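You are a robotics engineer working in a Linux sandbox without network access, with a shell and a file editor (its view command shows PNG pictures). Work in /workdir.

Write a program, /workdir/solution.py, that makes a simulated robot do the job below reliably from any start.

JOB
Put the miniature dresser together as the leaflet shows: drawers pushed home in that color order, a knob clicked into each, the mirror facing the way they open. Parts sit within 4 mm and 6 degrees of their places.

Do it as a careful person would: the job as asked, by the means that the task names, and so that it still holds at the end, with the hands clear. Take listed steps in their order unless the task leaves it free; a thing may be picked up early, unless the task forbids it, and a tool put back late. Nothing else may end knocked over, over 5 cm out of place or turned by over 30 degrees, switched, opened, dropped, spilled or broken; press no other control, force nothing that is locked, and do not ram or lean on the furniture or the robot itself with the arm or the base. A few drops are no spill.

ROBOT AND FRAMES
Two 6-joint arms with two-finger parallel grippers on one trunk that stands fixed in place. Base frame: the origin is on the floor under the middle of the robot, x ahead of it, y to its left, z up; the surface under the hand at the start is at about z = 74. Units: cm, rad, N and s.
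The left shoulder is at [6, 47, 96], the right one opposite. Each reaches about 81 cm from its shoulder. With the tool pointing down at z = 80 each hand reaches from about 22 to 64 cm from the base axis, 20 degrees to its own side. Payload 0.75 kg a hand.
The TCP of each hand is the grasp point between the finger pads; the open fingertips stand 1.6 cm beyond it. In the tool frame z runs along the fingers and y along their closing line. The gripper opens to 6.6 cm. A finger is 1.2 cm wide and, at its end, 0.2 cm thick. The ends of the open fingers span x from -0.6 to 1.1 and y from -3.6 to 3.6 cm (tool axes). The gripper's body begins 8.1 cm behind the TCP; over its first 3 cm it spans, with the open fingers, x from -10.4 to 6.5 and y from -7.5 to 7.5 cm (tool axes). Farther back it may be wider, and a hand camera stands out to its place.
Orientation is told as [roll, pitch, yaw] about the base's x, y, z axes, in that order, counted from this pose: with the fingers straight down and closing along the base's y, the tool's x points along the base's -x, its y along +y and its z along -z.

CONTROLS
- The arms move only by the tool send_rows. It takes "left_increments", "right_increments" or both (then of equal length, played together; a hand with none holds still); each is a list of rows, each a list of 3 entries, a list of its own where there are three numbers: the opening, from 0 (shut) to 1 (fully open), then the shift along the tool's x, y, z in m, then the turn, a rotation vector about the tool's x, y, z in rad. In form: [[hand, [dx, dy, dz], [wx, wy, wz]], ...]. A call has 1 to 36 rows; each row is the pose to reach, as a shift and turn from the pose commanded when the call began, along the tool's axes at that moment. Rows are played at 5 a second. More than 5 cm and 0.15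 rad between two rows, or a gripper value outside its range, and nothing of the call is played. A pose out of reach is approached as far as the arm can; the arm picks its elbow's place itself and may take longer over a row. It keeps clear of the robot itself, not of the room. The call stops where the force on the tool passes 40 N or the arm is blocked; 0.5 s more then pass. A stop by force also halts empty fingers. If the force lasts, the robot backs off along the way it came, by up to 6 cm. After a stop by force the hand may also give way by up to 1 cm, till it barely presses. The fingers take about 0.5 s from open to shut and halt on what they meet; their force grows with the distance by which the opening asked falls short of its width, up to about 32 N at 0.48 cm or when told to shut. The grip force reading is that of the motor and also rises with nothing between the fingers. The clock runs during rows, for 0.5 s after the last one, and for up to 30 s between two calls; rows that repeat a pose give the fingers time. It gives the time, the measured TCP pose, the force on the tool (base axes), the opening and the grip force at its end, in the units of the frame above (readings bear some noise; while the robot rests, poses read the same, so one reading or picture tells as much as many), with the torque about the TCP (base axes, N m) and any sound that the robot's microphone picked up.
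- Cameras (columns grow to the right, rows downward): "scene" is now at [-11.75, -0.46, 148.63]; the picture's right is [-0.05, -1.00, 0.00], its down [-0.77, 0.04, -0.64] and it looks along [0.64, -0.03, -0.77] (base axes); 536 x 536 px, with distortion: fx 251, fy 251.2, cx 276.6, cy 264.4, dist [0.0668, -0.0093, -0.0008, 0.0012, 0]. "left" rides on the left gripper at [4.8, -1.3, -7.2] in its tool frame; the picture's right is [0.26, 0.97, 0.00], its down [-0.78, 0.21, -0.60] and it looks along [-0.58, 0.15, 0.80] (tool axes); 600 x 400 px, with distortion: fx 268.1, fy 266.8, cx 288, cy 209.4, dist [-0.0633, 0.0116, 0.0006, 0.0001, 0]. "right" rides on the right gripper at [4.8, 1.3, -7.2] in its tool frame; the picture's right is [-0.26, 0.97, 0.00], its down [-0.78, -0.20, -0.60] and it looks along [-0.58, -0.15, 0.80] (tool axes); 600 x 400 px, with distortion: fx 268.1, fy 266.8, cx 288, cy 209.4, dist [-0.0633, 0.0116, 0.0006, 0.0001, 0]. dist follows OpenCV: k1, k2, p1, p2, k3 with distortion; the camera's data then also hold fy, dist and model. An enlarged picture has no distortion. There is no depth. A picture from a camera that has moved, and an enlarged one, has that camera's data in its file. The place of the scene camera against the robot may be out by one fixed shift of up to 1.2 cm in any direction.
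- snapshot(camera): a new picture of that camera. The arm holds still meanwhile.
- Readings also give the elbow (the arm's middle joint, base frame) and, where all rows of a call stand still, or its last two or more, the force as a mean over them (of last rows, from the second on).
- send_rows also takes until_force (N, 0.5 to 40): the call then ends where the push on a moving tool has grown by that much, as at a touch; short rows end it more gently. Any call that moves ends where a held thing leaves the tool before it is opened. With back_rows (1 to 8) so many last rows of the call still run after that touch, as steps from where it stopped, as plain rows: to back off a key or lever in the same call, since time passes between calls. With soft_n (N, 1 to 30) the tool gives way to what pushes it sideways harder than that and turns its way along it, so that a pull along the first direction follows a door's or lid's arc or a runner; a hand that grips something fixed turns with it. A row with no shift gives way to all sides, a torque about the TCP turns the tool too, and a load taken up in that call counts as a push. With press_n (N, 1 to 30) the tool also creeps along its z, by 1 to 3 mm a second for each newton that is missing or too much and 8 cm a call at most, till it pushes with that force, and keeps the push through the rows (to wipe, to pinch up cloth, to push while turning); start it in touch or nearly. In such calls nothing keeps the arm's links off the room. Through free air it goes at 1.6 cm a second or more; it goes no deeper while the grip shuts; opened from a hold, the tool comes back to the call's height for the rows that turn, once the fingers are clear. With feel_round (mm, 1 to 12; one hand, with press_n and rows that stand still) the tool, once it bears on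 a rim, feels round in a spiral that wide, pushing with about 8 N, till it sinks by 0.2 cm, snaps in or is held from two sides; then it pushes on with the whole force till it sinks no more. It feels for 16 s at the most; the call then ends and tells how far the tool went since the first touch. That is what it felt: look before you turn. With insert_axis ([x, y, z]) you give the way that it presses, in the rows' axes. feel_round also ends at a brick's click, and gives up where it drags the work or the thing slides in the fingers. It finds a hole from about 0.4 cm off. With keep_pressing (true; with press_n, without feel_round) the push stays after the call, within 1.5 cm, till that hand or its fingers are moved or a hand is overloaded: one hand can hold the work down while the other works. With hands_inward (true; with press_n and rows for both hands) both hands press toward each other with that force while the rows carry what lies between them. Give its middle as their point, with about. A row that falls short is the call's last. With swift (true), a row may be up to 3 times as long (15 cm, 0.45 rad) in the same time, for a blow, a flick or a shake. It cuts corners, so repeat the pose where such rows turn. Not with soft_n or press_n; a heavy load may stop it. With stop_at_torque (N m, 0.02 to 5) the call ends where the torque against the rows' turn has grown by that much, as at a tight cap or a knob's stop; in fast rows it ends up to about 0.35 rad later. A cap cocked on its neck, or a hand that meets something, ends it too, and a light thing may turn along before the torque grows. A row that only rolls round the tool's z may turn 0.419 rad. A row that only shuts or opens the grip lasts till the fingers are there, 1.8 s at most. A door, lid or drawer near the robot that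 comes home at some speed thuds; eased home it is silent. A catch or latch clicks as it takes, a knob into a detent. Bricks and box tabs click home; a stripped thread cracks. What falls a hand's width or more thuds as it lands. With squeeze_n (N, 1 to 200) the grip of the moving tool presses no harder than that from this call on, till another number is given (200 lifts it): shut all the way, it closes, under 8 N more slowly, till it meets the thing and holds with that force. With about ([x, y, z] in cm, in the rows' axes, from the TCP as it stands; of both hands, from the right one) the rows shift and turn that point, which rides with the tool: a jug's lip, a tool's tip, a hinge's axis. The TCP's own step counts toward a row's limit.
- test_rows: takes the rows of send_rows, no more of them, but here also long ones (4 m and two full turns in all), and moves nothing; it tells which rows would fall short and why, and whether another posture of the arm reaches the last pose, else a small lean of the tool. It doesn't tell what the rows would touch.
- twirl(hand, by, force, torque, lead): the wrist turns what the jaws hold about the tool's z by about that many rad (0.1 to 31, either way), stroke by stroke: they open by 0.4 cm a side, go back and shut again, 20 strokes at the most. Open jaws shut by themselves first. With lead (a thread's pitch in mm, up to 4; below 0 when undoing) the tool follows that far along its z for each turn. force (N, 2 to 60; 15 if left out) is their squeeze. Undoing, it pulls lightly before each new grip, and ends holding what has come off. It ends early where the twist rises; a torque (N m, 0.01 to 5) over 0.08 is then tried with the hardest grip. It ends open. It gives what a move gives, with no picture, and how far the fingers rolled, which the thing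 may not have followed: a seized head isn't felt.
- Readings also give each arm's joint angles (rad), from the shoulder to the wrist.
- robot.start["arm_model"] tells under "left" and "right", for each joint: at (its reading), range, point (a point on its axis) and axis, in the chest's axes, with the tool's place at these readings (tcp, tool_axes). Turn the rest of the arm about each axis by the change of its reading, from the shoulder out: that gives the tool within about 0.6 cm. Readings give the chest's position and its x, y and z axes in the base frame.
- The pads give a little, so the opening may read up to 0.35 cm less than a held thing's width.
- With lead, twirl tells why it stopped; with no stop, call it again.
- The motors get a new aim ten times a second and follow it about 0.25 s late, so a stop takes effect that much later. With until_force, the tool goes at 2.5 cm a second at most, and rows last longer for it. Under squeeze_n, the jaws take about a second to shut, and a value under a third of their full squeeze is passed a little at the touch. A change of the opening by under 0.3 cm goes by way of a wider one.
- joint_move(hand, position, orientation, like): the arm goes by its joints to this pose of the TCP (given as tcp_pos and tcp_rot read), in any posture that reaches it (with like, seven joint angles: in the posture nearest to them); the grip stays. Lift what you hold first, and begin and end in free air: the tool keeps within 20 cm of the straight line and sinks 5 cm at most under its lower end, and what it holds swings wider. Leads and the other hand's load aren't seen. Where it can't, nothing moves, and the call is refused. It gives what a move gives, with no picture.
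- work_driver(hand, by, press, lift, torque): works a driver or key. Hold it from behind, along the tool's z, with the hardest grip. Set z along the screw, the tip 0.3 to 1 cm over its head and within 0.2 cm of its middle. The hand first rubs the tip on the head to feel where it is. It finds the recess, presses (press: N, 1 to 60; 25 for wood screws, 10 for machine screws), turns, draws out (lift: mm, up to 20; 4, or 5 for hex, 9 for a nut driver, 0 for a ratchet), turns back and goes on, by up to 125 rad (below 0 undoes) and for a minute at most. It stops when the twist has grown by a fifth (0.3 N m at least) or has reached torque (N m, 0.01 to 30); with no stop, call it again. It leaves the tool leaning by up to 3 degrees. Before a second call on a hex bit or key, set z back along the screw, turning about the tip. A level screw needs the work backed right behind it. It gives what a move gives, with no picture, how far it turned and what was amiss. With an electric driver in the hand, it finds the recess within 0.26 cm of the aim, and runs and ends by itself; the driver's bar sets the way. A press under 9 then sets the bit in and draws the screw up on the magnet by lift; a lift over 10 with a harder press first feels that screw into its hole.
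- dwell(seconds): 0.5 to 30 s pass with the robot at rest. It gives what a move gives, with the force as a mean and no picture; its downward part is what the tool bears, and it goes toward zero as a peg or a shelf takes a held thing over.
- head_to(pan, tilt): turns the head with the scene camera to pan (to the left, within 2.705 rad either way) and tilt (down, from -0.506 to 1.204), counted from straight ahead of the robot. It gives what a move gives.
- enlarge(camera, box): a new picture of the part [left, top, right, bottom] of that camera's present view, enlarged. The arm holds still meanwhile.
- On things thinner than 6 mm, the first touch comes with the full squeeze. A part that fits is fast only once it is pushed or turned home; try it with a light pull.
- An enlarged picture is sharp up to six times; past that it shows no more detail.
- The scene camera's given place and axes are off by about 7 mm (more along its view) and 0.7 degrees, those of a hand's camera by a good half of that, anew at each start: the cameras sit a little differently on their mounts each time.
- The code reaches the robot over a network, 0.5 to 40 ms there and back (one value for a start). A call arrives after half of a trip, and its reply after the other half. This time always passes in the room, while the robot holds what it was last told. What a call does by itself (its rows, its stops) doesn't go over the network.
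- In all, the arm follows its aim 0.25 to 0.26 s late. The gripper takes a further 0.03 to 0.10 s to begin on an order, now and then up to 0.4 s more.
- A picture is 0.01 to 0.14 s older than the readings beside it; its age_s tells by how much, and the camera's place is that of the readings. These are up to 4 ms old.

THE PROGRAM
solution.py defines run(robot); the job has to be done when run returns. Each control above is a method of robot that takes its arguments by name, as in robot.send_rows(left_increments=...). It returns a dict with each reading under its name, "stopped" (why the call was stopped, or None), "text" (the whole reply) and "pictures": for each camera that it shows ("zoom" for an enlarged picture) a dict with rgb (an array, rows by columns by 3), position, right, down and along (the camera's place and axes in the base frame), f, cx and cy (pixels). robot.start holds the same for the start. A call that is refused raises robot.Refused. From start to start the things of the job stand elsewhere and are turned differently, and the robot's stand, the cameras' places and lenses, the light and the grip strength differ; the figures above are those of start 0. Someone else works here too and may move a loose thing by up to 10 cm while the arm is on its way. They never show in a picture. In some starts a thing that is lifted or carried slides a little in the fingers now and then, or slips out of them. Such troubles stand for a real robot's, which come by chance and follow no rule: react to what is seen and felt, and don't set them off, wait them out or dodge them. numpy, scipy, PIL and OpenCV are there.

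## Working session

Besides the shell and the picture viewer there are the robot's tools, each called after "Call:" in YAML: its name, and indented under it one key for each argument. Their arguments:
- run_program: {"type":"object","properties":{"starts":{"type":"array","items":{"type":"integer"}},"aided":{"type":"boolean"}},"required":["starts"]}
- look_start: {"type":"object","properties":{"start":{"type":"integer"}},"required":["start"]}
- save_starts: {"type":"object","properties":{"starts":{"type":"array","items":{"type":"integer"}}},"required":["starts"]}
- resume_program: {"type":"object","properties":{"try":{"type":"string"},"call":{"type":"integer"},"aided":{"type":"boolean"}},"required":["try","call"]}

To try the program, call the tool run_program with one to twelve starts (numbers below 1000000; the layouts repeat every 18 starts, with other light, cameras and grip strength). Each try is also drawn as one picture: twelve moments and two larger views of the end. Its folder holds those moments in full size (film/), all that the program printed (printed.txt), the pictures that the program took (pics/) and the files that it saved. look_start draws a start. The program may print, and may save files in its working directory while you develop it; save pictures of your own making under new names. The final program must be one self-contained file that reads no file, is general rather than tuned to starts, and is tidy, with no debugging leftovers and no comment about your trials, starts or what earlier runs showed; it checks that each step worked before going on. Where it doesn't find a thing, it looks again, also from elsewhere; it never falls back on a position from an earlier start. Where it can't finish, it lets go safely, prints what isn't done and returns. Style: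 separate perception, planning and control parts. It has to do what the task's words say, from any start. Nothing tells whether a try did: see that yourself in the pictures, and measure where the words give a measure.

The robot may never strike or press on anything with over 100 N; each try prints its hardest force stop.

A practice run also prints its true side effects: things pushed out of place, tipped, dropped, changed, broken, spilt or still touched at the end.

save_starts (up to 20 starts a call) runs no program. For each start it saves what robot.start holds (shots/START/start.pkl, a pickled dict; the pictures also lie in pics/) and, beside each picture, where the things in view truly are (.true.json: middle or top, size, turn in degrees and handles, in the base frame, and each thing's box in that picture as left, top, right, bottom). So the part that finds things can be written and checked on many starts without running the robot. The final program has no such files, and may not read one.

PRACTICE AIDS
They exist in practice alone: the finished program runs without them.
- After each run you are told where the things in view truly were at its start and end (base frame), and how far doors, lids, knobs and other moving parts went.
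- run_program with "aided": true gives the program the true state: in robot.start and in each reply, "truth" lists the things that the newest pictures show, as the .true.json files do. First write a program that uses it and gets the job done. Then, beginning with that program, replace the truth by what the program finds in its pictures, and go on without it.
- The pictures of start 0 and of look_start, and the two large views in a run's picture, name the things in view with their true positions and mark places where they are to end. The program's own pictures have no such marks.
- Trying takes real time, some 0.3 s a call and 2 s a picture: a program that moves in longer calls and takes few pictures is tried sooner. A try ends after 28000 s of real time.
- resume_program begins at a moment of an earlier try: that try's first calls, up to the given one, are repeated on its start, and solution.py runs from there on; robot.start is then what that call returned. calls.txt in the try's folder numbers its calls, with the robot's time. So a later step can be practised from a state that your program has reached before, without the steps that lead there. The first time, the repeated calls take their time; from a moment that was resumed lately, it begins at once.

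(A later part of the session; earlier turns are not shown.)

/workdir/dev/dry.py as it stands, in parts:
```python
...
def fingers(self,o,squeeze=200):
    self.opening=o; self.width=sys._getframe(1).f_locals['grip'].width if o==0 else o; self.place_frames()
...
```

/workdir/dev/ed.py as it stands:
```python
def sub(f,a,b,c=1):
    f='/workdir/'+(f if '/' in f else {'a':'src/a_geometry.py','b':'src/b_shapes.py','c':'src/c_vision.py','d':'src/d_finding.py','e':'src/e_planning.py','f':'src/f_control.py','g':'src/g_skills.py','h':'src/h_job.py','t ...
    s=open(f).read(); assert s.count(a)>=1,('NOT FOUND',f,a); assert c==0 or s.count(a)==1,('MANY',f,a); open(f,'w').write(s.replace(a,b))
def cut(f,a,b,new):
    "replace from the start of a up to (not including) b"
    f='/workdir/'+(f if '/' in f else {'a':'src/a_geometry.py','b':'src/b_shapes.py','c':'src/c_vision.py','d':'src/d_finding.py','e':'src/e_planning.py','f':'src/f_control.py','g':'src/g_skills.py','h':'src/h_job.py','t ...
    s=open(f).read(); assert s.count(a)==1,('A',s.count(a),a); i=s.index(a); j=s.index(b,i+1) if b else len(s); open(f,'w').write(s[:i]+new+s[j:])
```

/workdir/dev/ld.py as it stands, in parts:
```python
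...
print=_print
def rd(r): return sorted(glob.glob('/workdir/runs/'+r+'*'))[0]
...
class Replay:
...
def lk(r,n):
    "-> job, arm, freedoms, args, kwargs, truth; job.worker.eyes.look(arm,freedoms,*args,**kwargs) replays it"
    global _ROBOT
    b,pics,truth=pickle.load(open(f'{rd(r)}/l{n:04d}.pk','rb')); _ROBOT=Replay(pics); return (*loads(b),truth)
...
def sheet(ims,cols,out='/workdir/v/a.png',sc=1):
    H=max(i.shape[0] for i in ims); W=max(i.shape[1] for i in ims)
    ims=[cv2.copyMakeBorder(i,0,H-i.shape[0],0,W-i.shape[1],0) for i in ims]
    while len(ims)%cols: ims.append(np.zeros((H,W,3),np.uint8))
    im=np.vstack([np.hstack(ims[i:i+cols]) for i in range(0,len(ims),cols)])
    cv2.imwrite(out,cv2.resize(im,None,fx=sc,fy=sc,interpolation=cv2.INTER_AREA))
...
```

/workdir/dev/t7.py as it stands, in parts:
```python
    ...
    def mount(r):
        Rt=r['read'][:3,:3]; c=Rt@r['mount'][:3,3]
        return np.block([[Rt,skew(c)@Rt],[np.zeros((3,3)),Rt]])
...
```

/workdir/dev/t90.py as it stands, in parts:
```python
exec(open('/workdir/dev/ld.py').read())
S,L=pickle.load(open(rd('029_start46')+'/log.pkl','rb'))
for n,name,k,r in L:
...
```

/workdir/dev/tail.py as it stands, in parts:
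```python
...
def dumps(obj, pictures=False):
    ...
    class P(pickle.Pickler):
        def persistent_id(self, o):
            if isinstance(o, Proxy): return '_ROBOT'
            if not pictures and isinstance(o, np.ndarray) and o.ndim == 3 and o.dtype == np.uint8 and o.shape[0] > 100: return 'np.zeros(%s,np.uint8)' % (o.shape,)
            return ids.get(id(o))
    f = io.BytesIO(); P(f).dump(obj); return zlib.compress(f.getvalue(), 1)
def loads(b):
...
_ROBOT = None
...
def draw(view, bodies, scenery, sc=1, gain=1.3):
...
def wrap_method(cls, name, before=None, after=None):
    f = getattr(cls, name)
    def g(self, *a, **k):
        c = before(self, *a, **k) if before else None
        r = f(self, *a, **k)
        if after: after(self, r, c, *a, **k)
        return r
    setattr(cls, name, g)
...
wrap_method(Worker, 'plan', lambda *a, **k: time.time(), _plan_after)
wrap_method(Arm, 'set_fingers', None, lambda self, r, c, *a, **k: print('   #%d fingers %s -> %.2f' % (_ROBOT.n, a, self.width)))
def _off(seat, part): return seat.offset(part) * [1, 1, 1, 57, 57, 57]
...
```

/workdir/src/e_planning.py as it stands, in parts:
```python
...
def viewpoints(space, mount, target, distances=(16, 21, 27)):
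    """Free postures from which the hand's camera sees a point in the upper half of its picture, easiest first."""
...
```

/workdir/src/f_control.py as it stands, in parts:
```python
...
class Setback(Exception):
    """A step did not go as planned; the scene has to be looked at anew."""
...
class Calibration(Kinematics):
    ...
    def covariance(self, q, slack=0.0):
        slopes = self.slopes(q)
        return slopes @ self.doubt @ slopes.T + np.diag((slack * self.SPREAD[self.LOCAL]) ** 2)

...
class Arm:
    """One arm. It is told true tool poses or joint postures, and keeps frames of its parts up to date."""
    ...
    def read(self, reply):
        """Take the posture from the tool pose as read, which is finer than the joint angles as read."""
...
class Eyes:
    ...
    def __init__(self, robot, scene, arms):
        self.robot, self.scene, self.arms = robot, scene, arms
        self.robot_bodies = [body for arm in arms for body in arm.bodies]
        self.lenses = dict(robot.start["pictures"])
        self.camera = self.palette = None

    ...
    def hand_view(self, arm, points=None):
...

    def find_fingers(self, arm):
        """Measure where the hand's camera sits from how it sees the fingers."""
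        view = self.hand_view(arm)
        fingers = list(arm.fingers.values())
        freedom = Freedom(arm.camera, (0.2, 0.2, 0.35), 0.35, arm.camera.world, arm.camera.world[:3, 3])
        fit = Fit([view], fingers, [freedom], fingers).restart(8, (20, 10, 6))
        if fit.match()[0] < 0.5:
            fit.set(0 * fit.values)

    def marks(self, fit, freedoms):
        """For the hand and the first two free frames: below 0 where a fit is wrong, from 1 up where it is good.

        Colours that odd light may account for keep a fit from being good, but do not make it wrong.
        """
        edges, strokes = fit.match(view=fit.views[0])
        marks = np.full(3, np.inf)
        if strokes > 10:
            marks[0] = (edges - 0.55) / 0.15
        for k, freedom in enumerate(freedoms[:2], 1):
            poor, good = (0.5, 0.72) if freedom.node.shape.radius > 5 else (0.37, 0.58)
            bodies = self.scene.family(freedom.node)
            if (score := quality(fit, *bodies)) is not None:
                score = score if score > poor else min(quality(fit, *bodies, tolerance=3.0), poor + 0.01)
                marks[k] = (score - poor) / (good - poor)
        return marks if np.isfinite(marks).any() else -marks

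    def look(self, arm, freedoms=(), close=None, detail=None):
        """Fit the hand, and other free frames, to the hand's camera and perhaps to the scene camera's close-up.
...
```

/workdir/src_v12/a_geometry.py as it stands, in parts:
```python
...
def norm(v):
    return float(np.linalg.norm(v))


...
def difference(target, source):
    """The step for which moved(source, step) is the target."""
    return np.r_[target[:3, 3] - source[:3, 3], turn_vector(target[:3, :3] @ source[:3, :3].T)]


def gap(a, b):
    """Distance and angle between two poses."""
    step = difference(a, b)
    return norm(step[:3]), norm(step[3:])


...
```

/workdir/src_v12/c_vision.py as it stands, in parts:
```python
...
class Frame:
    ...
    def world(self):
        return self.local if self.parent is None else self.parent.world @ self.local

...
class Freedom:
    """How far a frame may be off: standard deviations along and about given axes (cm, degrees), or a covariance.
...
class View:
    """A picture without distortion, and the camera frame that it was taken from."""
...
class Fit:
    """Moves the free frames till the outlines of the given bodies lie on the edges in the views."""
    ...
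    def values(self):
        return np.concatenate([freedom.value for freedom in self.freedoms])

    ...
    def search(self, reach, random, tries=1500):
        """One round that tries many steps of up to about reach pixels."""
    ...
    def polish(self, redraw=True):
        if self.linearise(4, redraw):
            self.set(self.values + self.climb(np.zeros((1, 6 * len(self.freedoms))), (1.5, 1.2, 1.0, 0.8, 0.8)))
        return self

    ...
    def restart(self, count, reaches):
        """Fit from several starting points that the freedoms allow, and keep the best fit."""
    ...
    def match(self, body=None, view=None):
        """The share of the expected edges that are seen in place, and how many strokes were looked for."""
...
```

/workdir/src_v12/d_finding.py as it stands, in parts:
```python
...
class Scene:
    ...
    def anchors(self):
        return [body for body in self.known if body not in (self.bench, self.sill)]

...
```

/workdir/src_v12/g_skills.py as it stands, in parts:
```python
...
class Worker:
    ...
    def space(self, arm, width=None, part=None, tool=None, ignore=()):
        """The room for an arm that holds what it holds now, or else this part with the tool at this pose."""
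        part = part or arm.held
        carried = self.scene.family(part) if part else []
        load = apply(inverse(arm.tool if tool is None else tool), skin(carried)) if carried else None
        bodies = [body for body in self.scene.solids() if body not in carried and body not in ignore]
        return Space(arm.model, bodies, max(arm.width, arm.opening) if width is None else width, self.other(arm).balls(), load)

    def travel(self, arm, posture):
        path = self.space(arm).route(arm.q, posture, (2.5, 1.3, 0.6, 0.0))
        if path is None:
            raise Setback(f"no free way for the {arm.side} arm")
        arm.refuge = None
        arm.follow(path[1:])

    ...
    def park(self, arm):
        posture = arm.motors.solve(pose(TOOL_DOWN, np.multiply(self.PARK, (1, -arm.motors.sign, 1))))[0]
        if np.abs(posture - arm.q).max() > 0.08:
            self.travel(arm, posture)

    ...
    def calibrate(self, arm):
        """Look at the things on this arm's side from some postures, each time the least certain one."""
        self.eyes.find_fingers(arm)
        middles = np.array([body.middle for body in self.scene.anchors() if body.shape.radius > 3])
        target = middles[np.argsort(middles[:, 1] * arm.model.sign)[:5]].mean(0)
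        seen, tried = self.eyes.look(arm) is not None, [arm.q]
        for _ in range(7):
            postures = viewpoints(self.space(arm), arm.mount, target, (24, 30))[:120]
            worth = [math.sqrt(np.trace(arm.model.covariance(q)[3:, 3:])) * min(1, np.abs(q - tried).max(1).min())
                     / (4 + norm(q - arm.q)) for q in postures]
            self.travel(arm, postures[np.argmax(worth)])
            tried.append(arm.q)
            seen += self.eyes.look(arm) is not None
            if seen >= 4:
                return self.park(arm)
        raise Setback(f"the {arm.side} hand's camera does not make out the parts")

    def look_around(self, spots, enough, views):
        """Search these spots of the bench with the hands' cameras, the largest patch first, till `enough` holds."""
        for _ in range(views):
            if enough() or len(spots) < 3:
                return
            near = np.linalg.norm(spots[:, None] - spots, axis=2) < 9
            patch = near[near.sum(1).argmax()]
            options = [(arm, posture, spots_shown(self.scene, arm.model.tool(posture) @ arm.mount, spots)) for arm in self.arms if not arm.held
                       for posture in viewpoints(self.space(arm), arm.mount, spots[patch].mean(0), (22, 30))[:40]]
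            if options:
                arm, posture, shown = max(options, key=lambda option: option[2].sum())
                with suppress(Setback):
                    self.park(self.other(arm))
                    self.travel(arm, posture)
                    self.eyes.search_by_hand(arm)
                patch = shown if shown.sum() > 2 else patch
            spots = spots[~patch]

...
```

```bash
cd /workdir; cat > dev/t92.py <<'E'
exec(open('/workdir/dev/ld.py').read())
ims=[]
for r,n in [('029_start46',23),('029_start46',69),('029_start46',14),('029_start45',0)]:
    if n==0: n=sorted(int(f[-7:-3]) for f in glob.glob(rd(r)+'/l*.pk'))[4]
    job,arm,fr,a,k,truth=lk(r,n)
    E=job.worker.eyes
    v=E.hand_view(arm)
    fs=list(arm.fingers.values())
    f=Fit([v],fs,[Freedom(arm.camera,(0.2,0.2,0.35),0.35,arm.camera.world,arm.camera.world[:3,3])],fs)
    print(r,n,f.match(),arm.width)
    ims.append(draw(v,fs,fs,gain=2))
sheet(ims,2)
E
OMP_NUM_THREADS=1 python dev/t92.py
```

```text
Traceback (most recent call last):
  File "/workdir/dev/t92.py", line 7, in <module>
    v=E.hand_view(arm)
  File "/workdir/src/f_control.py", line 306, in hand_view
    view.palette = arm.palette_for(palette)
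                   ~~~~~~~~~~~~~~~^^^^^^^^^
  File "/workdir/src/f_control.py", line 152, in palette_for
    self.palettes += [palette] * (palette is not None)
    ^^^^^^^^^^^^^
AttributeError: 'Arm' object has no attribute 'palettes'. Did you mean: 'palette'?
```

View /workdir/v/a.png

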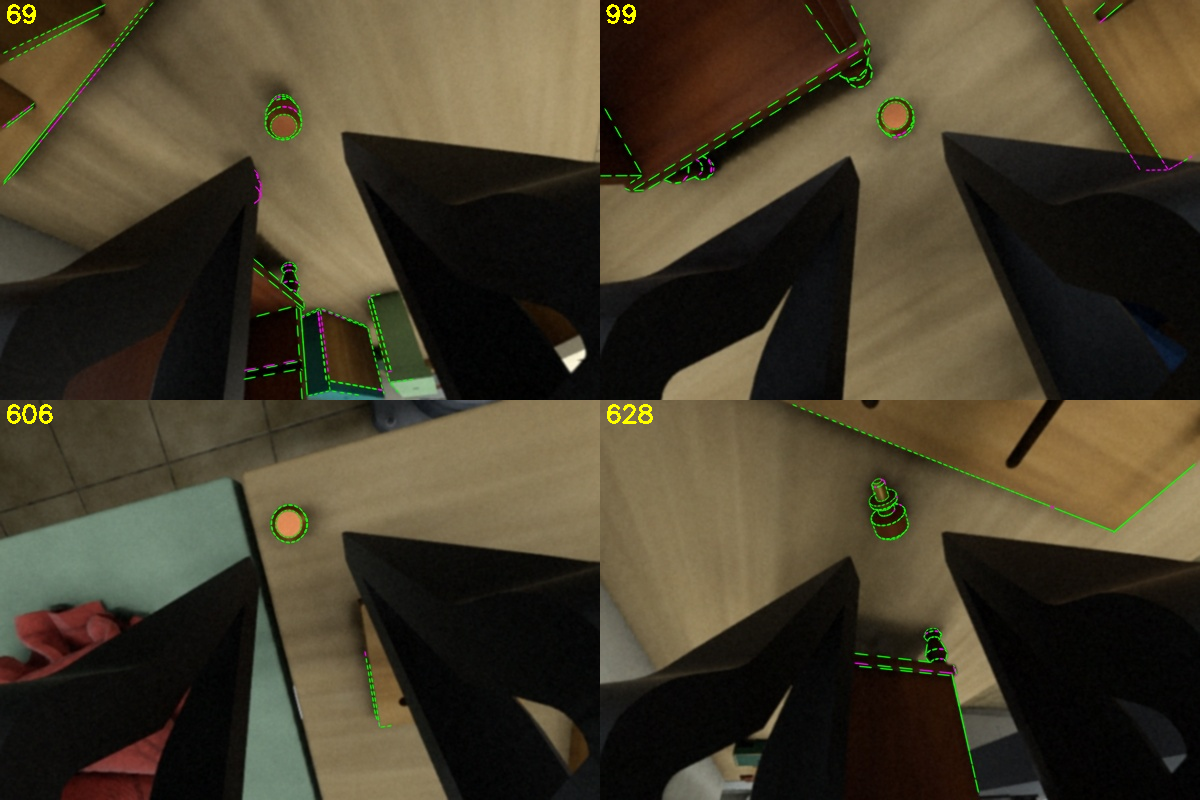

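```bash
cd /workdir; cat >> dev/ld.py <<'E'
_pf=Arm.palette_for
def _pf2(s,p):
    if not hasattr(s,'palettes'): s.palettes=[s.palette] if getattr(s,'palette',None) else []
    return _pf(s,p)
Arm.palette_for=_pf2
E
OMP_NUM_THREADS=1 python dev/t92.py
```

```text
029_start46 23 (0.0, 0.0) 6.6
029_start46 69 (0.0, 0.0) 2.98
029_start46 14 (0.0, 0.0) 6.6
029_start45 21 (0.0, 0.0) 6.6
```

View /workdir/v/a.png

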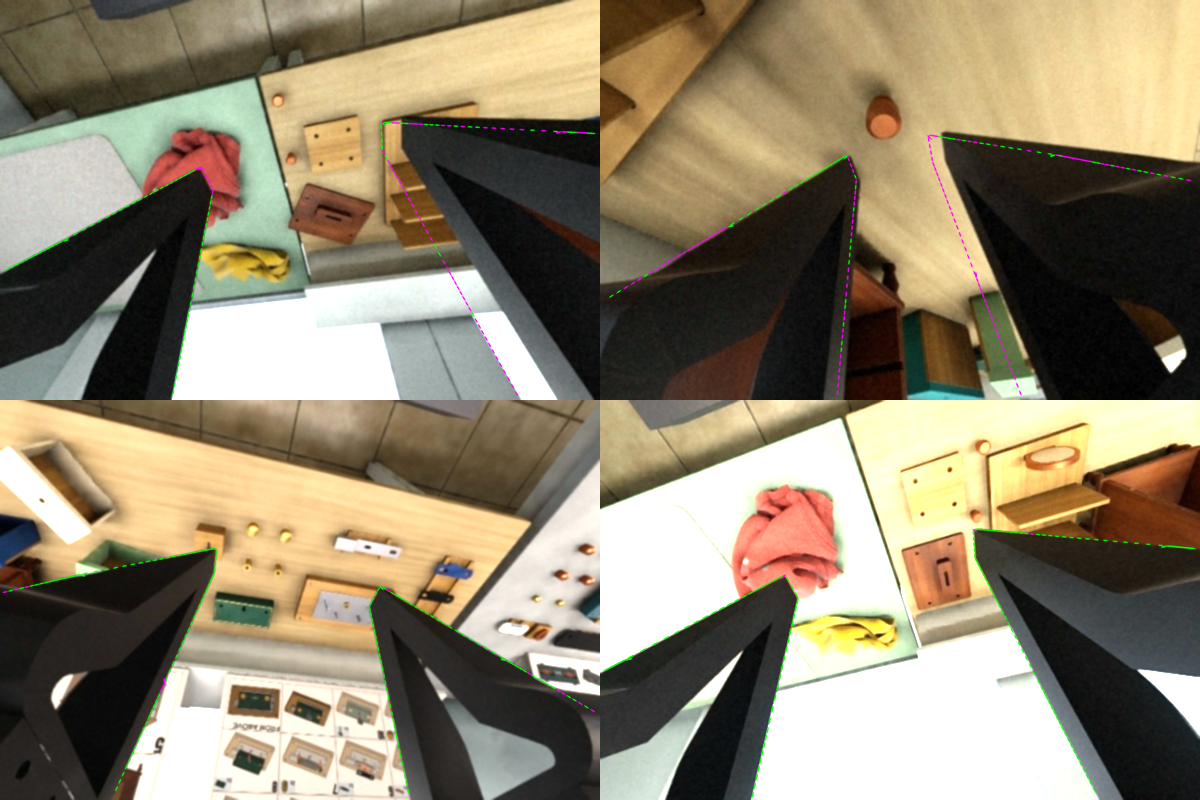

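```bash
cd /workdir; cat > dev/t93.py <<'E'
exec(open('/workdir/dev/ld.py').read())
import re
for r in sorted(glob.glob('/workdir/runs/02[6-9]_*')):
    tr=open(r+'/trace.txt').read()
    if '== 0 get' not in tr: continue
    r=r.split('/')[-1]
    for side in 'lr':
        n=int(re.search(r'#(\d+) look '+side,tr).group(1))
        try: job,arm,fr,a,k,truth=lk(r,n)
        except Exception as e: print(r,'x',e); continue
        E=job.worker.eyes
        v=E.hand_view(arm)
        fs=list(arm.fingers.values())
        old=arm.camera.local.copy()
        f=Fit([v],fs,[Freedom(arm.camera,(0.01,0.01,0.01),0.01,arm.camera.world,arm.camera.world[:3,3])],fs).polish()
        m0=[f.match(b)[0] for b in fs]
        arm.camera.local=arm.mount.copy()
        t=time.time()
        f=Fit([v],fs,[Freedom(arm.camera,(0.35,0.35,0.5),0.4,arm.camera.world,arm.camera.world[:3,3])],fs).restart(12,(26,12,6))
        m1=[f.match(b)[0] for b in fs]
        d=difference(arm.camera.local,arm.mount); e=difference(arm.camera.local,old)
        print(r,side,np.round(m0,2),np.round(m1,2),d[:3].round(2),np.degrees(d[3:]).round(2),'chg %.2f %.2f'%(norm(e[:3]),np.degrees(norm(e[3:]))),'%.1fs'%(time.time()-t))
E
OMP_NUM_THREADS=1 python dev/t93.py
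```

```text
026_start22 l [0.94 0.91] [0.94 0.91] [ 0.58 -0.11 -0.44] [ 0.06  0.12 -0.2 ] chg 0.00 0.03 0.4s
026_start22 r [0.93 0.96] [0.92 0.96] [ 0.14 -0.36 -0.38] [-0.2  -0.02  0.58] chg 0.01 0.05 0.4s
026_start23 l [0.98 0.93] [0.98 0.93] [0.08 0.31 0.64] [-0.43  0.23  0.26] chg 0.01 0.04 0.4s
026_start23 r [0.96 0.96] [0.96 0.97] [-0.24  0.26  0.64] [-0.13  0.27  0.2 ] chg 0.01 0.06 0.4s
026_start24 l [0.95 0.95] [0.95 0.96] [-0.04 -0.18  0.51] [ 0.22 -0.14  0.01] chg 0.00 0.03 0.4s
026_start24 r [0.93 0.95] [0.93 0.95] [ 0.19  0.35 -0.06] [ 0.23 -0.44 -0.1 ] chg 0.01 0.05 0.5s
026_start29 l [0.97 0.9 ] [0.97 0.9 ] [-0.   -0.01  0.27] [-0.33 -0.38  0.26] chg 0.00 0.03 0.4s
026_start29 r [0.96 0.96] [0.96 0.96] [0.13 0.05 0.18] [ 0.2  -0.17 -0.07] chg 0.01 0.05 0.4s
026_start31 l [0.98 0.92] [0.98 0.92] [-0.43  0.43  0.02] [ 0.36 -0.19 -0.06] chg 0.01 0.05 0.5s
026_start31 r [0.97 0.9 ] [0.97 0.9 ] [-0.64  0.13  0.04] [ 0.22 -0.17 -0.15] chg 0.00 0.03 0.4s
026_start33 l [0.95 0.82] [0.95 0.82] [0.03 0.23 0.42] [-0.17  0.01 -0.03] chg 0.01 0.03 0.4s
026_start33 r [0.95 0.9 ] [0.95 0.9 ] [-0.14 -0.06 -0.04] [-0.25  0.09  0.12] chg 0.00 0.02 0.4s
026_start39 l [0.97 0.94] [0.97 0.95] [-0.27 -0.13 -0.11] [ 0.02 -0.   -0.16] chg 0.00 0.04 0.5s
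026_start39 r [0.93 0.95] [0.94 0.97] [-0.33  0.01  0.6 ] [-0.01 -0.01  0.5 ] chg 0.01 0.04 0.5s
026_start44 l [0.97 0.91] [0.98 0.91] [ 0.05  0.18 -0.05] [ 0.02 -0.16 -0.25] chg 0.01 0.04 0.4s
026_start44 r [0.94 0.85] [0.94 0.86] [-0.09  0.19  0.  ] [-0.24 -0.25  0.32] chg 0.00 0.02 0.4s
027_start29 l [0.97 0.91] [0.97 0.91] [ 0.   -0.01  0.27] [-0.31 -0.41  0.26] chg 0.00 0.04 0.4s
027_start29 r [0.96 0.97] [0.96 0.97] [0.13 0.04 0.18] [ 0.17 -0.17 -0.08] chg 0.00 0.01 0.4s
027_start31 l [0.98 0.92] [0.98 0.92] [-0.43  0.43  0.02] [ 0.36 -0.19 -0.06] chg 0.01 0.05 0.4s
027_start31 r [0.97 0.9 ] [0.97 0.9 ] [-0.65  0.14  0.05] [ 0.32 -0.16 -0.12] chg 0.00 0.03 0.4s
027_start39 l [0.97 0.91] [0.97 0.91] [-0.27 -0.13 -0.1 ] [ 0.01 -0.02 -0.17] chg 0.00 0.03 0.5s
027_start39 r [0.93 0.93] [0.93 0.96] [-0.33  0.01  0.6 ] [-0.   -0.    0.52] chg 0.01 0.05 0.4s
027_start44 l [0.97 0.92] [0.97 0.92] [ 0.06  0.18 -0.06] [ 0.05 -0.17 -0.27] chg 0.00 0.03 0.4s
027_start44 r [0.95 0.8 ] [0.92 0.89] [-0.3  -0.25  0.73] [-0.46 -0.22 -0.82] chg 0.87 1.14 0.5s
028_start0 l [0.96 0.97] [0.96 0.97] [-0.   -0.21 -0.31] [ 0.06 -0.45  0.29] chg 0.00 0.02 0.5s
028_start0 r [0.94 0.97] [0.94 0.98] [ 0.17 -0.34  0.44] [ 0.12 -0.15  0.22] chg 0.01 0.05 0.5s
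028_start13 l [0.96 0.95] [0.95 0.96] [-0.56  0.01  0.19] [-0.19  0.44 -0.12] chg 0.02 0.10 0.4s
028_start13 r [0.89 0.94] [0.89 0.94] [ 0.18  0.09 -0.46] [-0.18 -0.54  0.32] chg 0.00 0.02 0.4s
028_start2 l [0.97 0.91] [0.97 0.89] [-0.06  0.32  0.22] [-0.41  0.09  0.27] chg 0.01 0.04 0.5s
028_start2 r [0.96 0.96] [0.96 0.96] [-0.04  0.1  -0.19] [-0.34 -0.1  -0.01] chg 0.00 0.03 0.5s
028_start33 l [0.94 0.82] [0.94 0.82] [0.03 0.23 0.42] [-0.17  0.01 -0.04] chg 0.01 0.04 0.5s
028_start33 r [0.93 0.92] [0.93 0.92] [-0.14 -0.05 -0.03] [-0.22  0.07  0.14] chg 0.00 0.01 0.4s
028_start4 l [0.96 0.95] [0.97 0.95] [ 0.11 -0.05  0.55] [ 0.38 -0.25 -0.01] chg 0.01 0.04 0.5s
028_start4 r [0.94 0.97] [0.94 0.97] [-0.66  0.23  0.34] [-0.48  0.13  0.15] chg 0.00 0.02 0.4s
028_start5 l [0.93 0.94] [0.93 0.93] [-0.1   0.1  -0.36] [-0.03 -0.03  0.02] chg 0.01 0.00 0.5s
028_start5 r [0.97 0.95] [0.97 0.95] [-0.27 -0.6   0.43] [-0.02 -0.34  0.08] chg 0.01 0.07 0.5s
028_start7 l [0.86 0.87] [0.87 0.88] [ 0.03 -0.33 -0.85] [-0.11 -0.26 -0.09] chg 0.01 0.05 0.5s
028_start7 r [0.97 0.96] [0.97 0.95] [-0.44  0.25  0.02] [-0.27 -0.06  0.03] chg 0.00 0.01 0.5s
028_start9 l [0.95 0.54] [0.98 0.95] [-0.52 -0.23  1.17] [ 0.3   0.09 -0.38] chg 0.93 0.83 0.5s
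028_start9 r [0.95 0.97] [0.96 0.97] [-0.07 -0.01  0.12] [-0.31  0.12  0.7 ] chg 0.01 0.05 0.5s
029_start36 l [0.96 0.95] [0.96 0.95] [-0.24 -0.3   0.03] [0.38 0.32 0.2 ] chg 0.00 0.02 0.5s
029_start36 r [0.96 0.94] [0.96 0.94] [-0.32 -0.32  0.51] [ 0.53 -0.22  0.16] chg 0.00 0.02 0.5s
029_start41 l [0.98 0.96] [0.98 0.96] [ 0.01 -0.01  0.55] [-0.11 -0.08 -0.26] chg 0.01 0.05 0.5s
029_start41 r [0.96 0.89] [0.96 0.89] [-0.3  -0.01 -0.54] [ 0.01  0.02 -0.4 ] chg 0.00 0.03 0.4s
029_start42 l [0.97 0.9 ] [0.97 0.9 ] [ 0.51  0.01 -0.28] [ 0.01 -0.25  0.  ] chg 0.01 0.04 0.5s
029_start42 r [0.96 0.93] [0.96 0.93] [-0.37  0.13 -0.34] [-0.15 -0.03  0.41] chg 0.00 0.02 0.5s
029_start43 l [0.98 0.89] [0.98 0.89] [-0.51  0.07  0.25] [ 0.09 -0.05  0.48] chg 0.01 0.05 0.5s
029_start43 r [0.89 0.97] [0.89 0.97] [ 0.47 -0.25 -0.55] [0.24 0.04 0.11] chg 0.01 0.03 0.5s
029_start45 l [0.93 0.88] [0.93 0.89] [ 0.49 -0.13 -0.91] [0.04 0.27 0.22] chg 0.03 0.13 0.5s
029_start45 r [0.94 0.96] [0.94 0.96] [-0.24  0.21  0.49] [ 0.14 -0.31 -0.22] chg 0.01 0.04 0.5s
029_start46 l [0.9  0.87] [0.91 0.87] [ 0.68 -0.55 -0.42] [-0.16  0.08  0.43] chg 0.01 0.06 0.5s
029_start46 r [0.88 0.34] [0.9  0.94] [-0.63 -0.54  0.75] [ 0.11 -0.08  0.2 ] chg 1.05 0.40 0.5s
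029_start49 l [0.96 0.91] [0.96 0.91] [ 0.39 -0.35 -0.12] [ 0.1   0.02 -0.01] chg 0.01 0.04 0.5s
029_start49 r [0.93 0.94] [0.93 0.94] [ 0.05  0.32 -0.25] [-0.13  0.02  0.15] chg 0.01 0.04 0.4s
029_start50 l [0.97 0.9 ] [0.97 0.9 ] [-0.07  0.25 -0.02] [ 0.   -0.03 -0.11] chg 0.01 0.03 0.5s
029_start50 r [0.97 0.91] [0.97 0.91] [-0.24 -0.12 -0.11] [ 0.28  0.12 -0.02] chg 0.00 0.02 0.5s
029_start51 l [0.92 0.9 ] [0.9  0.91] [ 0.32 -0.3  -0.23] [ 0.16  0.17 -0.06] chg 0.01 0.05 0.5s
029_start51 r [0.94 0.9 ] [0.94 0.9 ] [ 0.24  0.23 -0.6 ] [-0.29 -0.09  0.08] chg 0.01 0.02 0.5s
029_start52 l [0.96 0.9 ] [0.97 0.9 ] [ 0.05 -0.19  0.48] [-0.33  0.04  0.03] chg 0.01 0.06 0.4s
029_start52 r [0.95 0.93] [0.96 0.93] [ 0.21  0.28 -0.05] [-0.45 -0.2   0.31] chg 0.01 0.03 0.5s
029_start53 l [0.97 0.92] [0.97 0.93] [-0.32  0.43  0.44] [-0.03 -0.34 -0.27] chg 0.01 0.05 0.5s
029_start53 r [0.94 0.88] [0.94 0.89] [ 0.41  0.1  -0.54] [-0.42 -0.01  0.66] chg 0.00 0.02 0.5s
029_start57 l [0.94 0.94] [0.95 0.95] [ 0.35 -0.35 -0.53] [ 0.15 -0.08 -0.21] chg 0.01 0.06 0.5s
029_start57 r [0.89 0.94] [0.89 0.94] [ 0.71  0.07 -0.8 ] [ 0.25  0.06 -0.04] chg 0.01 0.04 0.5s
```

```bash
cd /workdir; cat > dev/t94.py <<'E'
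exec(open('/workdir/dev/ld.py').read())
import re
r='027_start44'
tr=open(rd(r)+'/trace.txt').read()
ns=[int(x) for x in re.findall(r'#(\d+) look r',tr)]
ims=[]
for n in ns[:6]:
    job,arm,fr,a,k,truth=lk(r,n)
    E=job.worker.eyes
    v=E.hand_view(arm)
    fs=list(arm.fingers.values())
    old=arm.camera.local.copy()
    f=Fit([v],fs,[Freedom(arm.camera,(0.01,0.01,0.01),0.01,arm.camera.world,arm.camera.world[:3,3])],fs).polish()
    m0=[f.match(b)[0] for b in fs]
    if n in ns[:2]: ims.append(draw(v,fs,fs,gain=1.6))
    arm.camera.local=arm.mount.copy()
    f=Fit([v],fs,[Freedom(arm.camera,(0.35,0.35,0.5),0.4,arm.camera.world,arm.camera.world[:3,3])],fs).restart(24,(26,12,6))
    m1=[f.match(b)[0] for b in fs]
    if n in ns[:2]: ims.append(draw(v,fs,fs,gain=1.6))
    d=difference(arm.camera.local,arm.mount)
    print(n,arm.width,np.round(m0,2),np.round(m1,2),d[:3].round(2),np.degrees(d[3:]).round(2))
sheet(ims,2)
E
OMP_NUM_THREADS=1 python dev/t94.py
```

```text
22 6.6 [0.95 0.8 ] [0.92 0.89] [-0.3  -0.25  0.73] [-0.46 -0.22 -0.82]
24 6.6 [0.95 0.95] [0.95 0.96] [-0.09  0.19  0.  ] [-0.25 -0.35  0.32]
26 6.6 [0.88 0.94] [0.87 0.95] [-0.1   0.21 -0.03] [-0.13 -0.17  0.33]
28 6.6 [0.91 0.91] [0.94 0.91] [-0.08  0.17 -0.04] [-0.3  -0.21  0.2 ]
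34 3.4 [0.88 0.9 ] [0.88 0.93] [-0.13  0.17  0.03] [-0.29 -0.05  0.25]
41 1.56 [0.85 0.81] [0.83 0.85] [-0.05  0.22 -0.09] [-0.18 -0.34  0.37]
```

View /workdir/v/a.png

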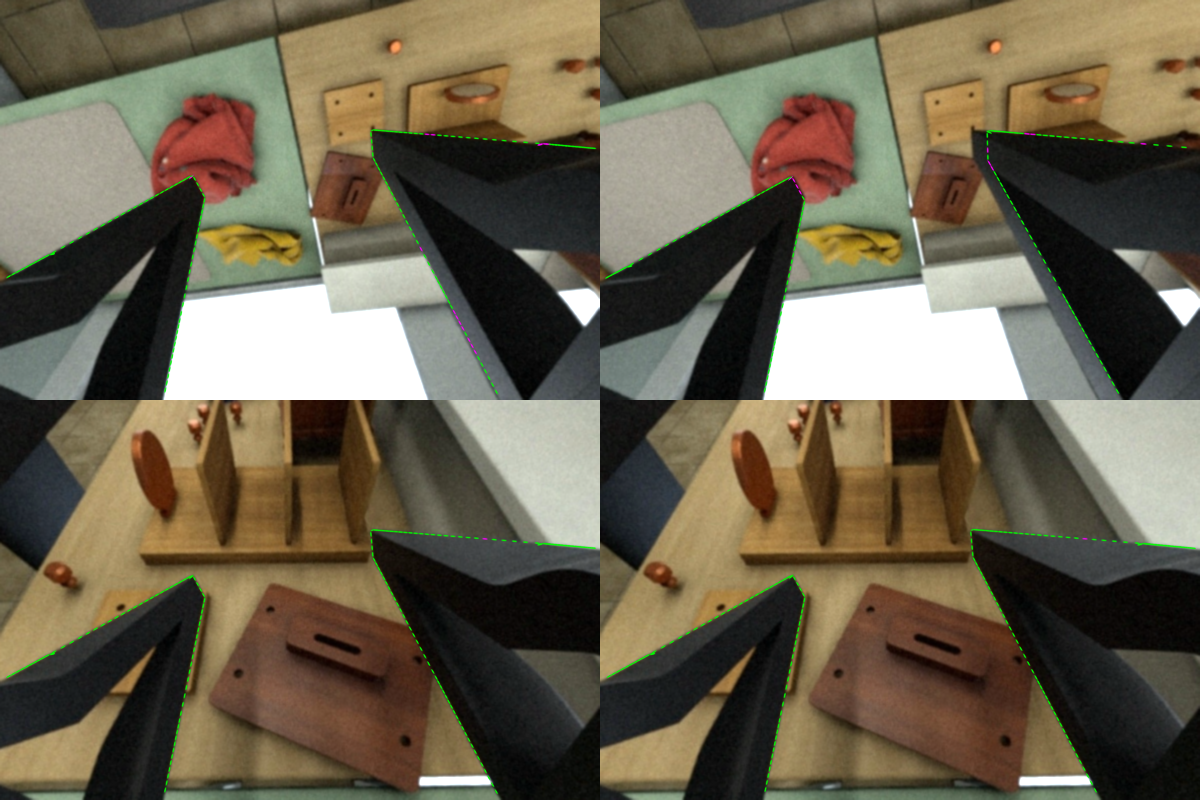

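```bash
cd /workdir; cat > dev/t95.py <<'E'
exec(open('/workdir/dev/ld.py').read())
import re
for r in sorted(glob.glob('/workdir/runs/02[5-9]_*')):
    tr=open(r+'/trace.txt').read()
    if '== 0 get' not in tr: continue
    r=r.split('/')[-1]
    for side in 'lr':
        ns=[int(x) for x in re.findall(r'#(\d+) look '+side,tr)][:4]
        try:
            job,arm,fr,a,k,truth=lk(r,ns[0])
        except Exception as e: print(r,'x',e); continue
        E=job.worker.eyes
        pal=E.hand_view(arm).palette
        pics=[Replay(pickle.load(open(f'{rd(r)}/l{n:04d}.pk','rb'))[1]).pics[0] for n in ns]
        vs=[View(p,arm.camera,pal) for p in pics]
        fs=list(arm.fingers.values())
        old=arm.camera.local.copy()
        res=[]
        for sel in ([0,1],[0,1,2],[1,2,3]):
            arm.camera.local=arm.mount.copy()
            f=Fit([vs[i] for i in sel],fs,[Freedom(arm.camera,(0.35,0.35,0.5),0.4,arm.camera.world,arm.camera.world[:3,3])],fs).restart(16,(26,12,6))
            res.append((arm.camera.local.copy(),min(f.match(b)[0] for b in fs)))
        d=difference(res[1][0],arm.mount)
        print(r,side,d[:3].round(2),np.degrees(d[3:]).round(2),'old %.2f'%gap(old,res[1][0])[0],'others %.2f %.2f'%(gap(res[0][0],res[1][0])[0],gap(res[2][0],res[1][0])[0]),np.round([x[1] for x in res],2))
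E
OMP_NUM_THREADS=1 python dev/t95.py
```

```text
025_start21 l [ 0.39  0.24 -1.09] [ 0.16 -0.05  0.18] old 0.04 others 0.00 0.01 [0.85 0.84 0.85]
025_start21 r [-0.37  0.09  0.02] [-0.18  0.25  0.3 ] old 0.01 others 0.01 0.00 [0.93 0.91 0.91]
025_start25 l [-0.64  0.18  0.13] [-0.5  -0.04 -0.16] old 0.02 others 0.01 0.01 [0.94 0.93 0.92]
025_start25 r [-0.43 -0.16  0.46] [-0.27  0.15 -0.37] old 0.02 others 0.00 0.01 [0.92 0.94 0.94]
025_start26 l [-0.09 -0.16  0.22] [ 0.1  -0.11 -0.05] old 0.01 others 0.01 0.00 [0.94 0.94 0.94]
025_start26 r [-0.13  0.66 -0.24] [ 0.05 -0.08  0.01] old 0.02 others 0.00 0.00 [0.9  0.91 0.91]
025_start30 l [0.22 0.23 0.27] [-0.32 -0.45  0.23] old 0.03 others 0.00 0.01 [0.89 0.89 0.88]
025_start30 r [ 0.37 -0.5  -0.14] [-0.2   0.23  0.32] old 0.02 others 0.00 0.01 [0.89 0.9  0.9 ]
026_start22 l [ 0.57 -0.12 -0.44] [ 0.04  0.16 -0.21] old 0.01 others 0.01 0.01 [0.88 0.88 0.88]
026_start22 r [ 0.14 -0.36 -0.38] [-0.18 -0.02  0.61] old 0.00 others 0.00 0.00 [0.92 0.89 0.88]
026_start23 l [0.08 0.29 0.65] [-0.49  0.19  0.22] old 0.02 others 0.00 0.00 [0.92 0.9  0.89]
026_start23 r [-0.25  0.26  0.64] [-0.11  0.29  0.19] old 0.01 others 0.00 0.00 [0.96 0.93 0.93]
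026_start24 l [-0.04 -0.19  0.51] [ 0.17 -0.17 -0.06] old 0.02 others 0.01 0.01 [0.93 0.93 0.93]
026_start24 r [ 0.2   0.36 -0.06] [ 0.25 -0.51 -0.08] old 0.01 others 0.00 0.01 [0.93 0.93 0.93]
026_start29 l [-0.   -0.02  0.27] [-0.38 -0.44  0.22] old 0.01 others 0.00 0.01 [0.9  0.92 0.92]
026_start29 r [0.13 0.05 0.18] [ 0.21 -0.19 -0.05] old 0.01 others 0.01 0.00 [0.96 0.96 0.95]
026_start31 l [-0.43  0.43  0.01] [ 0.4  -0.17 -0.05] old 0.02 others 0.00 0.01 [0.91 0.91 0.91]
026_start31 r [-0.64  0.13  0.05] [ 0.33 -0.21 -0.16] old 0.01 others 0.00 0.00 [0.93 0.94 0.94]
026_start33 l [0.02 0.21 0.44] [-0.24  0.04 -0.09] old 0.03 others 0.02 0.00 [0.86 0.88 0.91]
026_start33 r [-0.14 -0.07 -0.04] [-0.31  0.04  0.09] old 0.02 others 0.00 0.01 [0.93 0.94 0.95]
026_start39 l [-0.28 -0.14 -0.11] [-0.03  0.01 -0.2 ] old 0.01 others 0.01 0.00 [0.93 0.93 0.92]
026_start39 r [-0.33  0.02  0.61] [ 0.05 -0.03  0.55] old 0.02 others 0.01 0.01 [0.95 0.95 0.95]
026_start44 l [ 0.06  0.18 -0.06] [ 0.02 -0.18 -0.26] old 0.01 others 0.00 0.00 [0.92 0.9  0.88]
026_start44 r [-0.09  0.19 -0.01] [-0.27 -0.3   0.27] old 0.02 others 0.01 0.01 [0.9  0.89 0.9 ]
027_start29 l [-0.   -0.03  0.27] [-0.39 -0.43  0.21] old 0.01 others 0.01 0.01 [0.92 0.92 0.9 ]
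027_start29 r [0.13 0.04 0.18] [ 0.18 -0.17 -0.09] old 0.00 others 0.00 0.01 [0.95 0.94 0.93]
027_start31 l [-0.43  0.43  0.01] [ 0.41 -0.19 -0.03] old 0.02 others 0.01 0.00 [0.92 0.92 0.92]
027_start31 r [-0.64  0.14  0.05] [ 0.35 -0.2  -0.14] old 0.00 others 0.00 0.00 [0.94 0.94 0.93]
027_start39 l [-0.28 -0.14 -0.11] [-0.03  0.03 -0.2 ] old 0.02 others 0.01 0.01 [0.93 0.93 0.91]
027_start39 r [-0.33  0.02  0.6 ] [ 0.04 -0.01  0.53] old 0.02 others 0.00 0.00 [0.94 0.94 0.94]
027_start44 l [ 0.05  0.17 -0.06] [ 0.02 -0.15 -0.27] old 0.00 others 0.00 0.00 [0.91 0.9  0.9 ]
027_start44 r [-0.09  0.2  -0.01] [-0.2  -0.29  0.33] old 0.01 others 0.01 0.02 [0.88 0.9  0.92]
028_start0 l [ 0.01 -0.21 -0.31] [ 0.05 -0.54  0.28] old 0.01 others 0.01 0.00 [0.94 0.94 0.92]
028_start0 r [ 0.17 -0.34  0.44] [ 0.12 -0.19  0.23] old 0.01 others 0.00 0.01 [0.94 0.94 0.95]
028_start13 l [-0.57 -0.    0.18] [-0.25  0.48 -0.17] old 0.03 others 0.02 0.01 [0.95 0.94 0.91]
028_start13 r [ 0.19  0.1  -0.45] [-0.17 -0.67  0.34] old 0.02 others 0.00 0.01 [0.92 0.9  0.9 ]
028_start2 l [-0.06  0.3   0.23] [-0.47  0.07  0.24] old 0.01 others 0.01 0.00 [0.91 0.89 0.91]
028_start2 r [-0.04  0.09 -0.2 ] [-0.41 -0.09 -0.07] old 0.02 others 0.01 0.01 [0.96 0.95 0.95]
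028_start33 l [0.02 0.21 0.44] [-0.25  0.02 -0.1 ] old 0.03 others 0.01 0.01 [0.88 0.88 0.9 ]
028_start33 r [-0.13 -0.08 -0.04] [-0.34  0.04  0.07] old 0.03 others 0.01 0.01 [0.93 0.93 0.94]
028_start4 l [ 0.11 -0.03  0.55] [ 0.43 -0.29  0.06] old 0.02 others 0.01 0.01 [0.95 0.95 0.95]
028_start4 r [-0.66  0.24  0.33] [-0.44  0.14  0.16] old 0.01 others 0.00 0.00 [0.94 0.94 0.94]
028_start5 l [-0.1   0.1  -0.37] [-0.01 -0.07  0.03] old 0.01 others 0.00 0.01 [0.92 0.92 0.9 ]
028_start5 r [-0.27 -0.61  0.43] [-0.07 -0.38  0.02] old 0.03 others 0.00 0.00 [0.93 0.94 0.93]
028_start7 l [ 0.03 -0.34 -0.85] [-0.16 -0.29 -0.11] old 0.02 others 0.00 0.01 [0.84 0.84 0.84]
028_start7 r [-0.44  0.24  0.01] [-0.3  -0.04 -0.01] old 0.01 others 0.00 0.01 [0.93 0.94 0.93]
028_start9 l [-0.52 -0.24  1.18] [ 0.25  0.06 -0.42] old 0.94 others 0.00 0.00 [0.93 0.94 0.94]
028_start9 r [-0.07 -0.02  0.11] [-0.33  0.11  0.68] old 0.01 others 0.01 0.01 [0.96 0.95 0.93]
029_start36 l [-0.25 -0.29  0.02] [0.41 0.36 0.21] old 0.01 others 0.00 0.01 [0.95 0.94 0.92]
029_start36 r [-0.32 -0.3   0.52] [ 0.61 -0.23  0.21] old 0.02 others 0.00 0.01 [0.94 0.95 0.96]
029_start41 l [ 0.02 -0.02  0.56] [-0.17 -0.2  -0.27] old 0.02 others 0.00 0.01 [0.94 0.93 0.93]
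029_start41 r [-0.3  -0.03 -0.56] [-0.05  0.06 -0.47] old 0.03 others 0.01 0.01 [0.9  0.91 0.92]
029_start42 l [ 0.51  0.01 -0.28] [ 0.03 -0.29 -0.01] old 0.01 others 0.00 0.01 [0.9  0.9  0.88]
029_start42 r [-0.37  0.13 -0.35] [-0.15 -0.03  0.4 ] old 0.01 others 0.01 0.00 [0.9  0.89 0.89]
029_start43 l [-0.51  0.07  0.25] [ 0.09 -0.1   0.49] old 0.00 others 0.00 0.00 [0.91 0.92 0.94]
029_start43 r [ 0.47 -0.25 -0.56] [0.28 0.04 0.11] old 0.02 others 0.00 0.01 [0.89 0.87 0.88]
029_start45 l [ 0.49 -0.12 -0.92] [0.04 0.31 0.25] old 0.04 others 0.01 0.00 [0.87 0.87 0.85]
029_start45 r [-0.23  0.21  0.49] [ 0.13 -0.34 -0.22] old 0.01 others 0.00 0.00 [0.95 0.94 0.94]
029_start46 l [ 0.68 -0.55 -0.44] [-0.18  0.12  0.46] old 0.01 others 0.01 0.01 [0.88 0.85 0.84]
029_start46 r [-0.63 -0.54  0.74] [ 0.11 -0.1   0.17] old 1.05 others 0.00 0.00 [0.92 0.92 0.96]
029_start49 l [ 0.39 -0.34 -0.12] [ 0.12 -0.    0.02] old 0.00 others 0.00 0.00 [0.89 0.9  0.9 ]
029_start49 r [ 0.06  0.31 -0.26] [-0.16 -0.04  0.11] old 0.01 others 0.01 0.01 [0.92 0.93 0.92]
029_start50 l [-0.07  0.24 -0.02] [-0.01 -0.05 -0.12] old 0.00 others 0.00 0.00 [0.9  0.91 0.9 ]
029_start50 r [-0.24 -0.12 -0.11] [ 0.32  0.1  -0.02] old 0.01 others 0.01 0.01 [0.92 0.92 0.92]
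029_start51 l [ 0.32 -0.3  -0.24] [ 0.19  0.21 -0.06] old 0.01 others 0.00 0.01 [0.91 0.89 0.87]
029_start51 r [ 0.25  0.21 -0.61] [-0.39 -0.12  0.01] old 0.03 others 0.01 0.01 [0.9  0.9  0.91]
029_start52 l [ 0.05 -0.21  0.49] [-0.43 -0.   -0.05] old 0.03 others 0.01 0.00 [0.91 0.92 0.93]
029_start52 r [ 0.21  0.28 -0.05] [-0.47 -0.23  0.31] old 0.01 others 0.00 0.01 [0.95 0.95 0.95]
029_start53 l [-0.32  0.42  0.45] [-0.05 -0.38 -0.31] old 0.01 others 0.01 0.01 [0.93 0.92 0.91]
029_start53 r [ 0.41  0.08 -0.54] [-0.49 -0.04  0.6 ] old 0.02 others 0.01 0.02 [0.88 0.88 0.85]
029_start57 l [ 0.35 -0.37 -0.53] [ 0.11 -0.14 -0.26] old 0.02 others 0.01 0.01 [0.92 0.9  0.88]
029_start57 r [ 0.71  0.07 -0.83] [ 0.2   0.08 -0.02] old 0.04 others 0.01 0.01 [0.89 0.89 0.9 ]
```

```bash
cd /workdir; cat > /tmp/e1.py <<'E'
exec(open('/workdir/dev/ed.py').read())
cut('f','    def find_fingers(self, arm):','    def marks(','''    def find_fingers(self, arm):
        """Measure where the hand's camera sits from how it sees the open fingers before several backgrounds.

        Tells whether that is done: when the fit is borne out, or more pictures are not likely to help.
        """
        view = self.hand_view(arm)
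        views = self.finger_views.setdefault(arm, [View(self.lenses[arm.side], arm.camera, view.palette)])
        views.append(view)
        fingers, arm.camera.local = list(arm.fingers.values()), arm.mount
        freedom = Freedom(arm.camera, (0.35, 0.35, 0.5), 0.4, arm.camera.world, arm.camera.world[:3, 3])
        fit = Fit(views, fingers, [freedom], fingers).restart(16, (26, 12, 6))
        return min(fit.match(finger)[0] for finger in fingers) > 0.8 or len(views) > 3

''')
sub('f','''        self.lenses = dict(robot.start["pictures"])
''','''        self.lenses, self.finger_views = dict(robot.start["pictures"]), {}
''')
cut('g','        self.eyes.find_fingers(arm)\n','    def look_around(','''        middles = np.array([body.middle for body in self.scene.anchors() if body.shape.radius > 3])
        target = middles[np.argsort(middles[:, 1] * arm.model.sign)[:5]].mean(0)
        ready, seen, tried = False, 0, []
        for _ in range(10):
            ready = ready or self.eyes.find_fingers(arm)
            seen += ready and self.eyes.look(arm) is not None
            if seen >= 4:
                return self.park(arm)
            tried.append(arm.q)
            postures = viewpoints(self.space(arm), arm.mount, target, (24, 30))[:120]
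            worth = [math.sqrt(np.trace(arm.model.covariance(q)[3:, 3:])) * min(1, np.abs(q - tried).max(1).min())
                     / (4 + norm(q - arm.q)) for q in postures]
            self.travel(arm, postures[np.argmax(worth)])
        raise Setback(f"the {arm.side} hand's camera does not make out the parts")

''')
sub('t','''            if not pictures and isinstance(o, np.ndarray) and o.ndim == 3 and o.dtype == np.uint8 and o.shape[0] > 100: return 'np.zeros(%s,np.uint8)' % (o.shape,)
''','''            if not pictures and isinstance(o, np.ndarray) and o.ndim == 3 and o.dtype == np.uint8 and o.shape[0] > 100: return 'np.zeros(%s,np.uint8)' % (o.shape,)
            if isinstance(o, View): return 'None'
''')
sub('t','''wrap_method(Arm, 'set_fingers',''','''wrap_method(Eyes, 'find_fingers', None, lambda self, r, c, arm: print('   #%d mount %s %s' % (_ROBOT.n, r, difference(arm.camera.local, arm.mount)[:3])))
wrap_method(Arm, 'set_fingers',''')
E
python /tmp/e1.py
cat > dev/t96.py <<'E'
exec(open('/workdir/dev/ld.py').read())
import re
for run in sys.argv[1:]:
    S,L=pickle.load(open(rd(run)+'/log.pkl','rb'))
    tr=open(rd(run)+'/trace.txt').read()
    marks={int(b):a for a,b in re.findall(r'== (\d+ [^#]*) #(\d+)',tr)}
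    last={}
    print('-----',run)
    for n,name,k,r in L:
        if n in marks: print(n,'==',marks[n])
        T=r.get('truth') or []
        c=[t for t in T if 'dresser' in t['name'] and 'top' not in t['name']]
        if n==L[-1][0]: print([ (t['name'],t['centre'],t['yaw'],t['tilt']) for t in T])
        if not c or c[0]['tilt']>20: continue
        c=c[0]; y=math.radians(c['yaw']); fr=np.array([math.sin(y),-math.cos(y),0])
        for t in T:
            if 'shelf' in t['name'] and t['tilt']<20 and norm(np.subtract(t['centre'],c['centre'])[:2])<4:
                key=round((t['centre'][2]-c['centre'][2]+2.9)/4.7); o=np.subtract(t['centre'],c['centre'])@fr
                if abs(last.get(key,9)-o)>0.14: print('   ',n,name,'shelf',key,'out %.2f'%o,'ctilt',c['tilt']); last[key]=o
E
OMP_NUM_THREADS=1 python dev/t96.py 029_start53 029_start43 029_start49 | cut -c1-1200
```

```text
----- 029_start53
35 == 1 lay the carcass down 
132 == 2 fit shelf 1 
164 == 3 fit shelf 2 
194 == 4 fit shelf 3 
224 == 5 stand the carcass up 
245 == 6 fit the top 
289 == 7 fit the cream drawer 
322 == 8 fit the green drawer 
360 == 9 fit the teal drawer 
406 == 10 fit the blue drawer 
450 == 11 fit the blue drawer's knob 
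496 == 12 fit the teal drawer's knob 
534 == 13 fit the green drawer's knob 
575 == 14 fit the cream drawer's knob 
616 == 15 fit the mirror Traceback (most recent call last):
  File "/workdir/dev/t96.py", line 13, in <module>
    if n==L[-1][0]: print([ (t['name'],t['centre'],t['yaw'],t['tilt']) for t in T])
                                                   ~^^^^^^^
KeyError: 'yaw'
```

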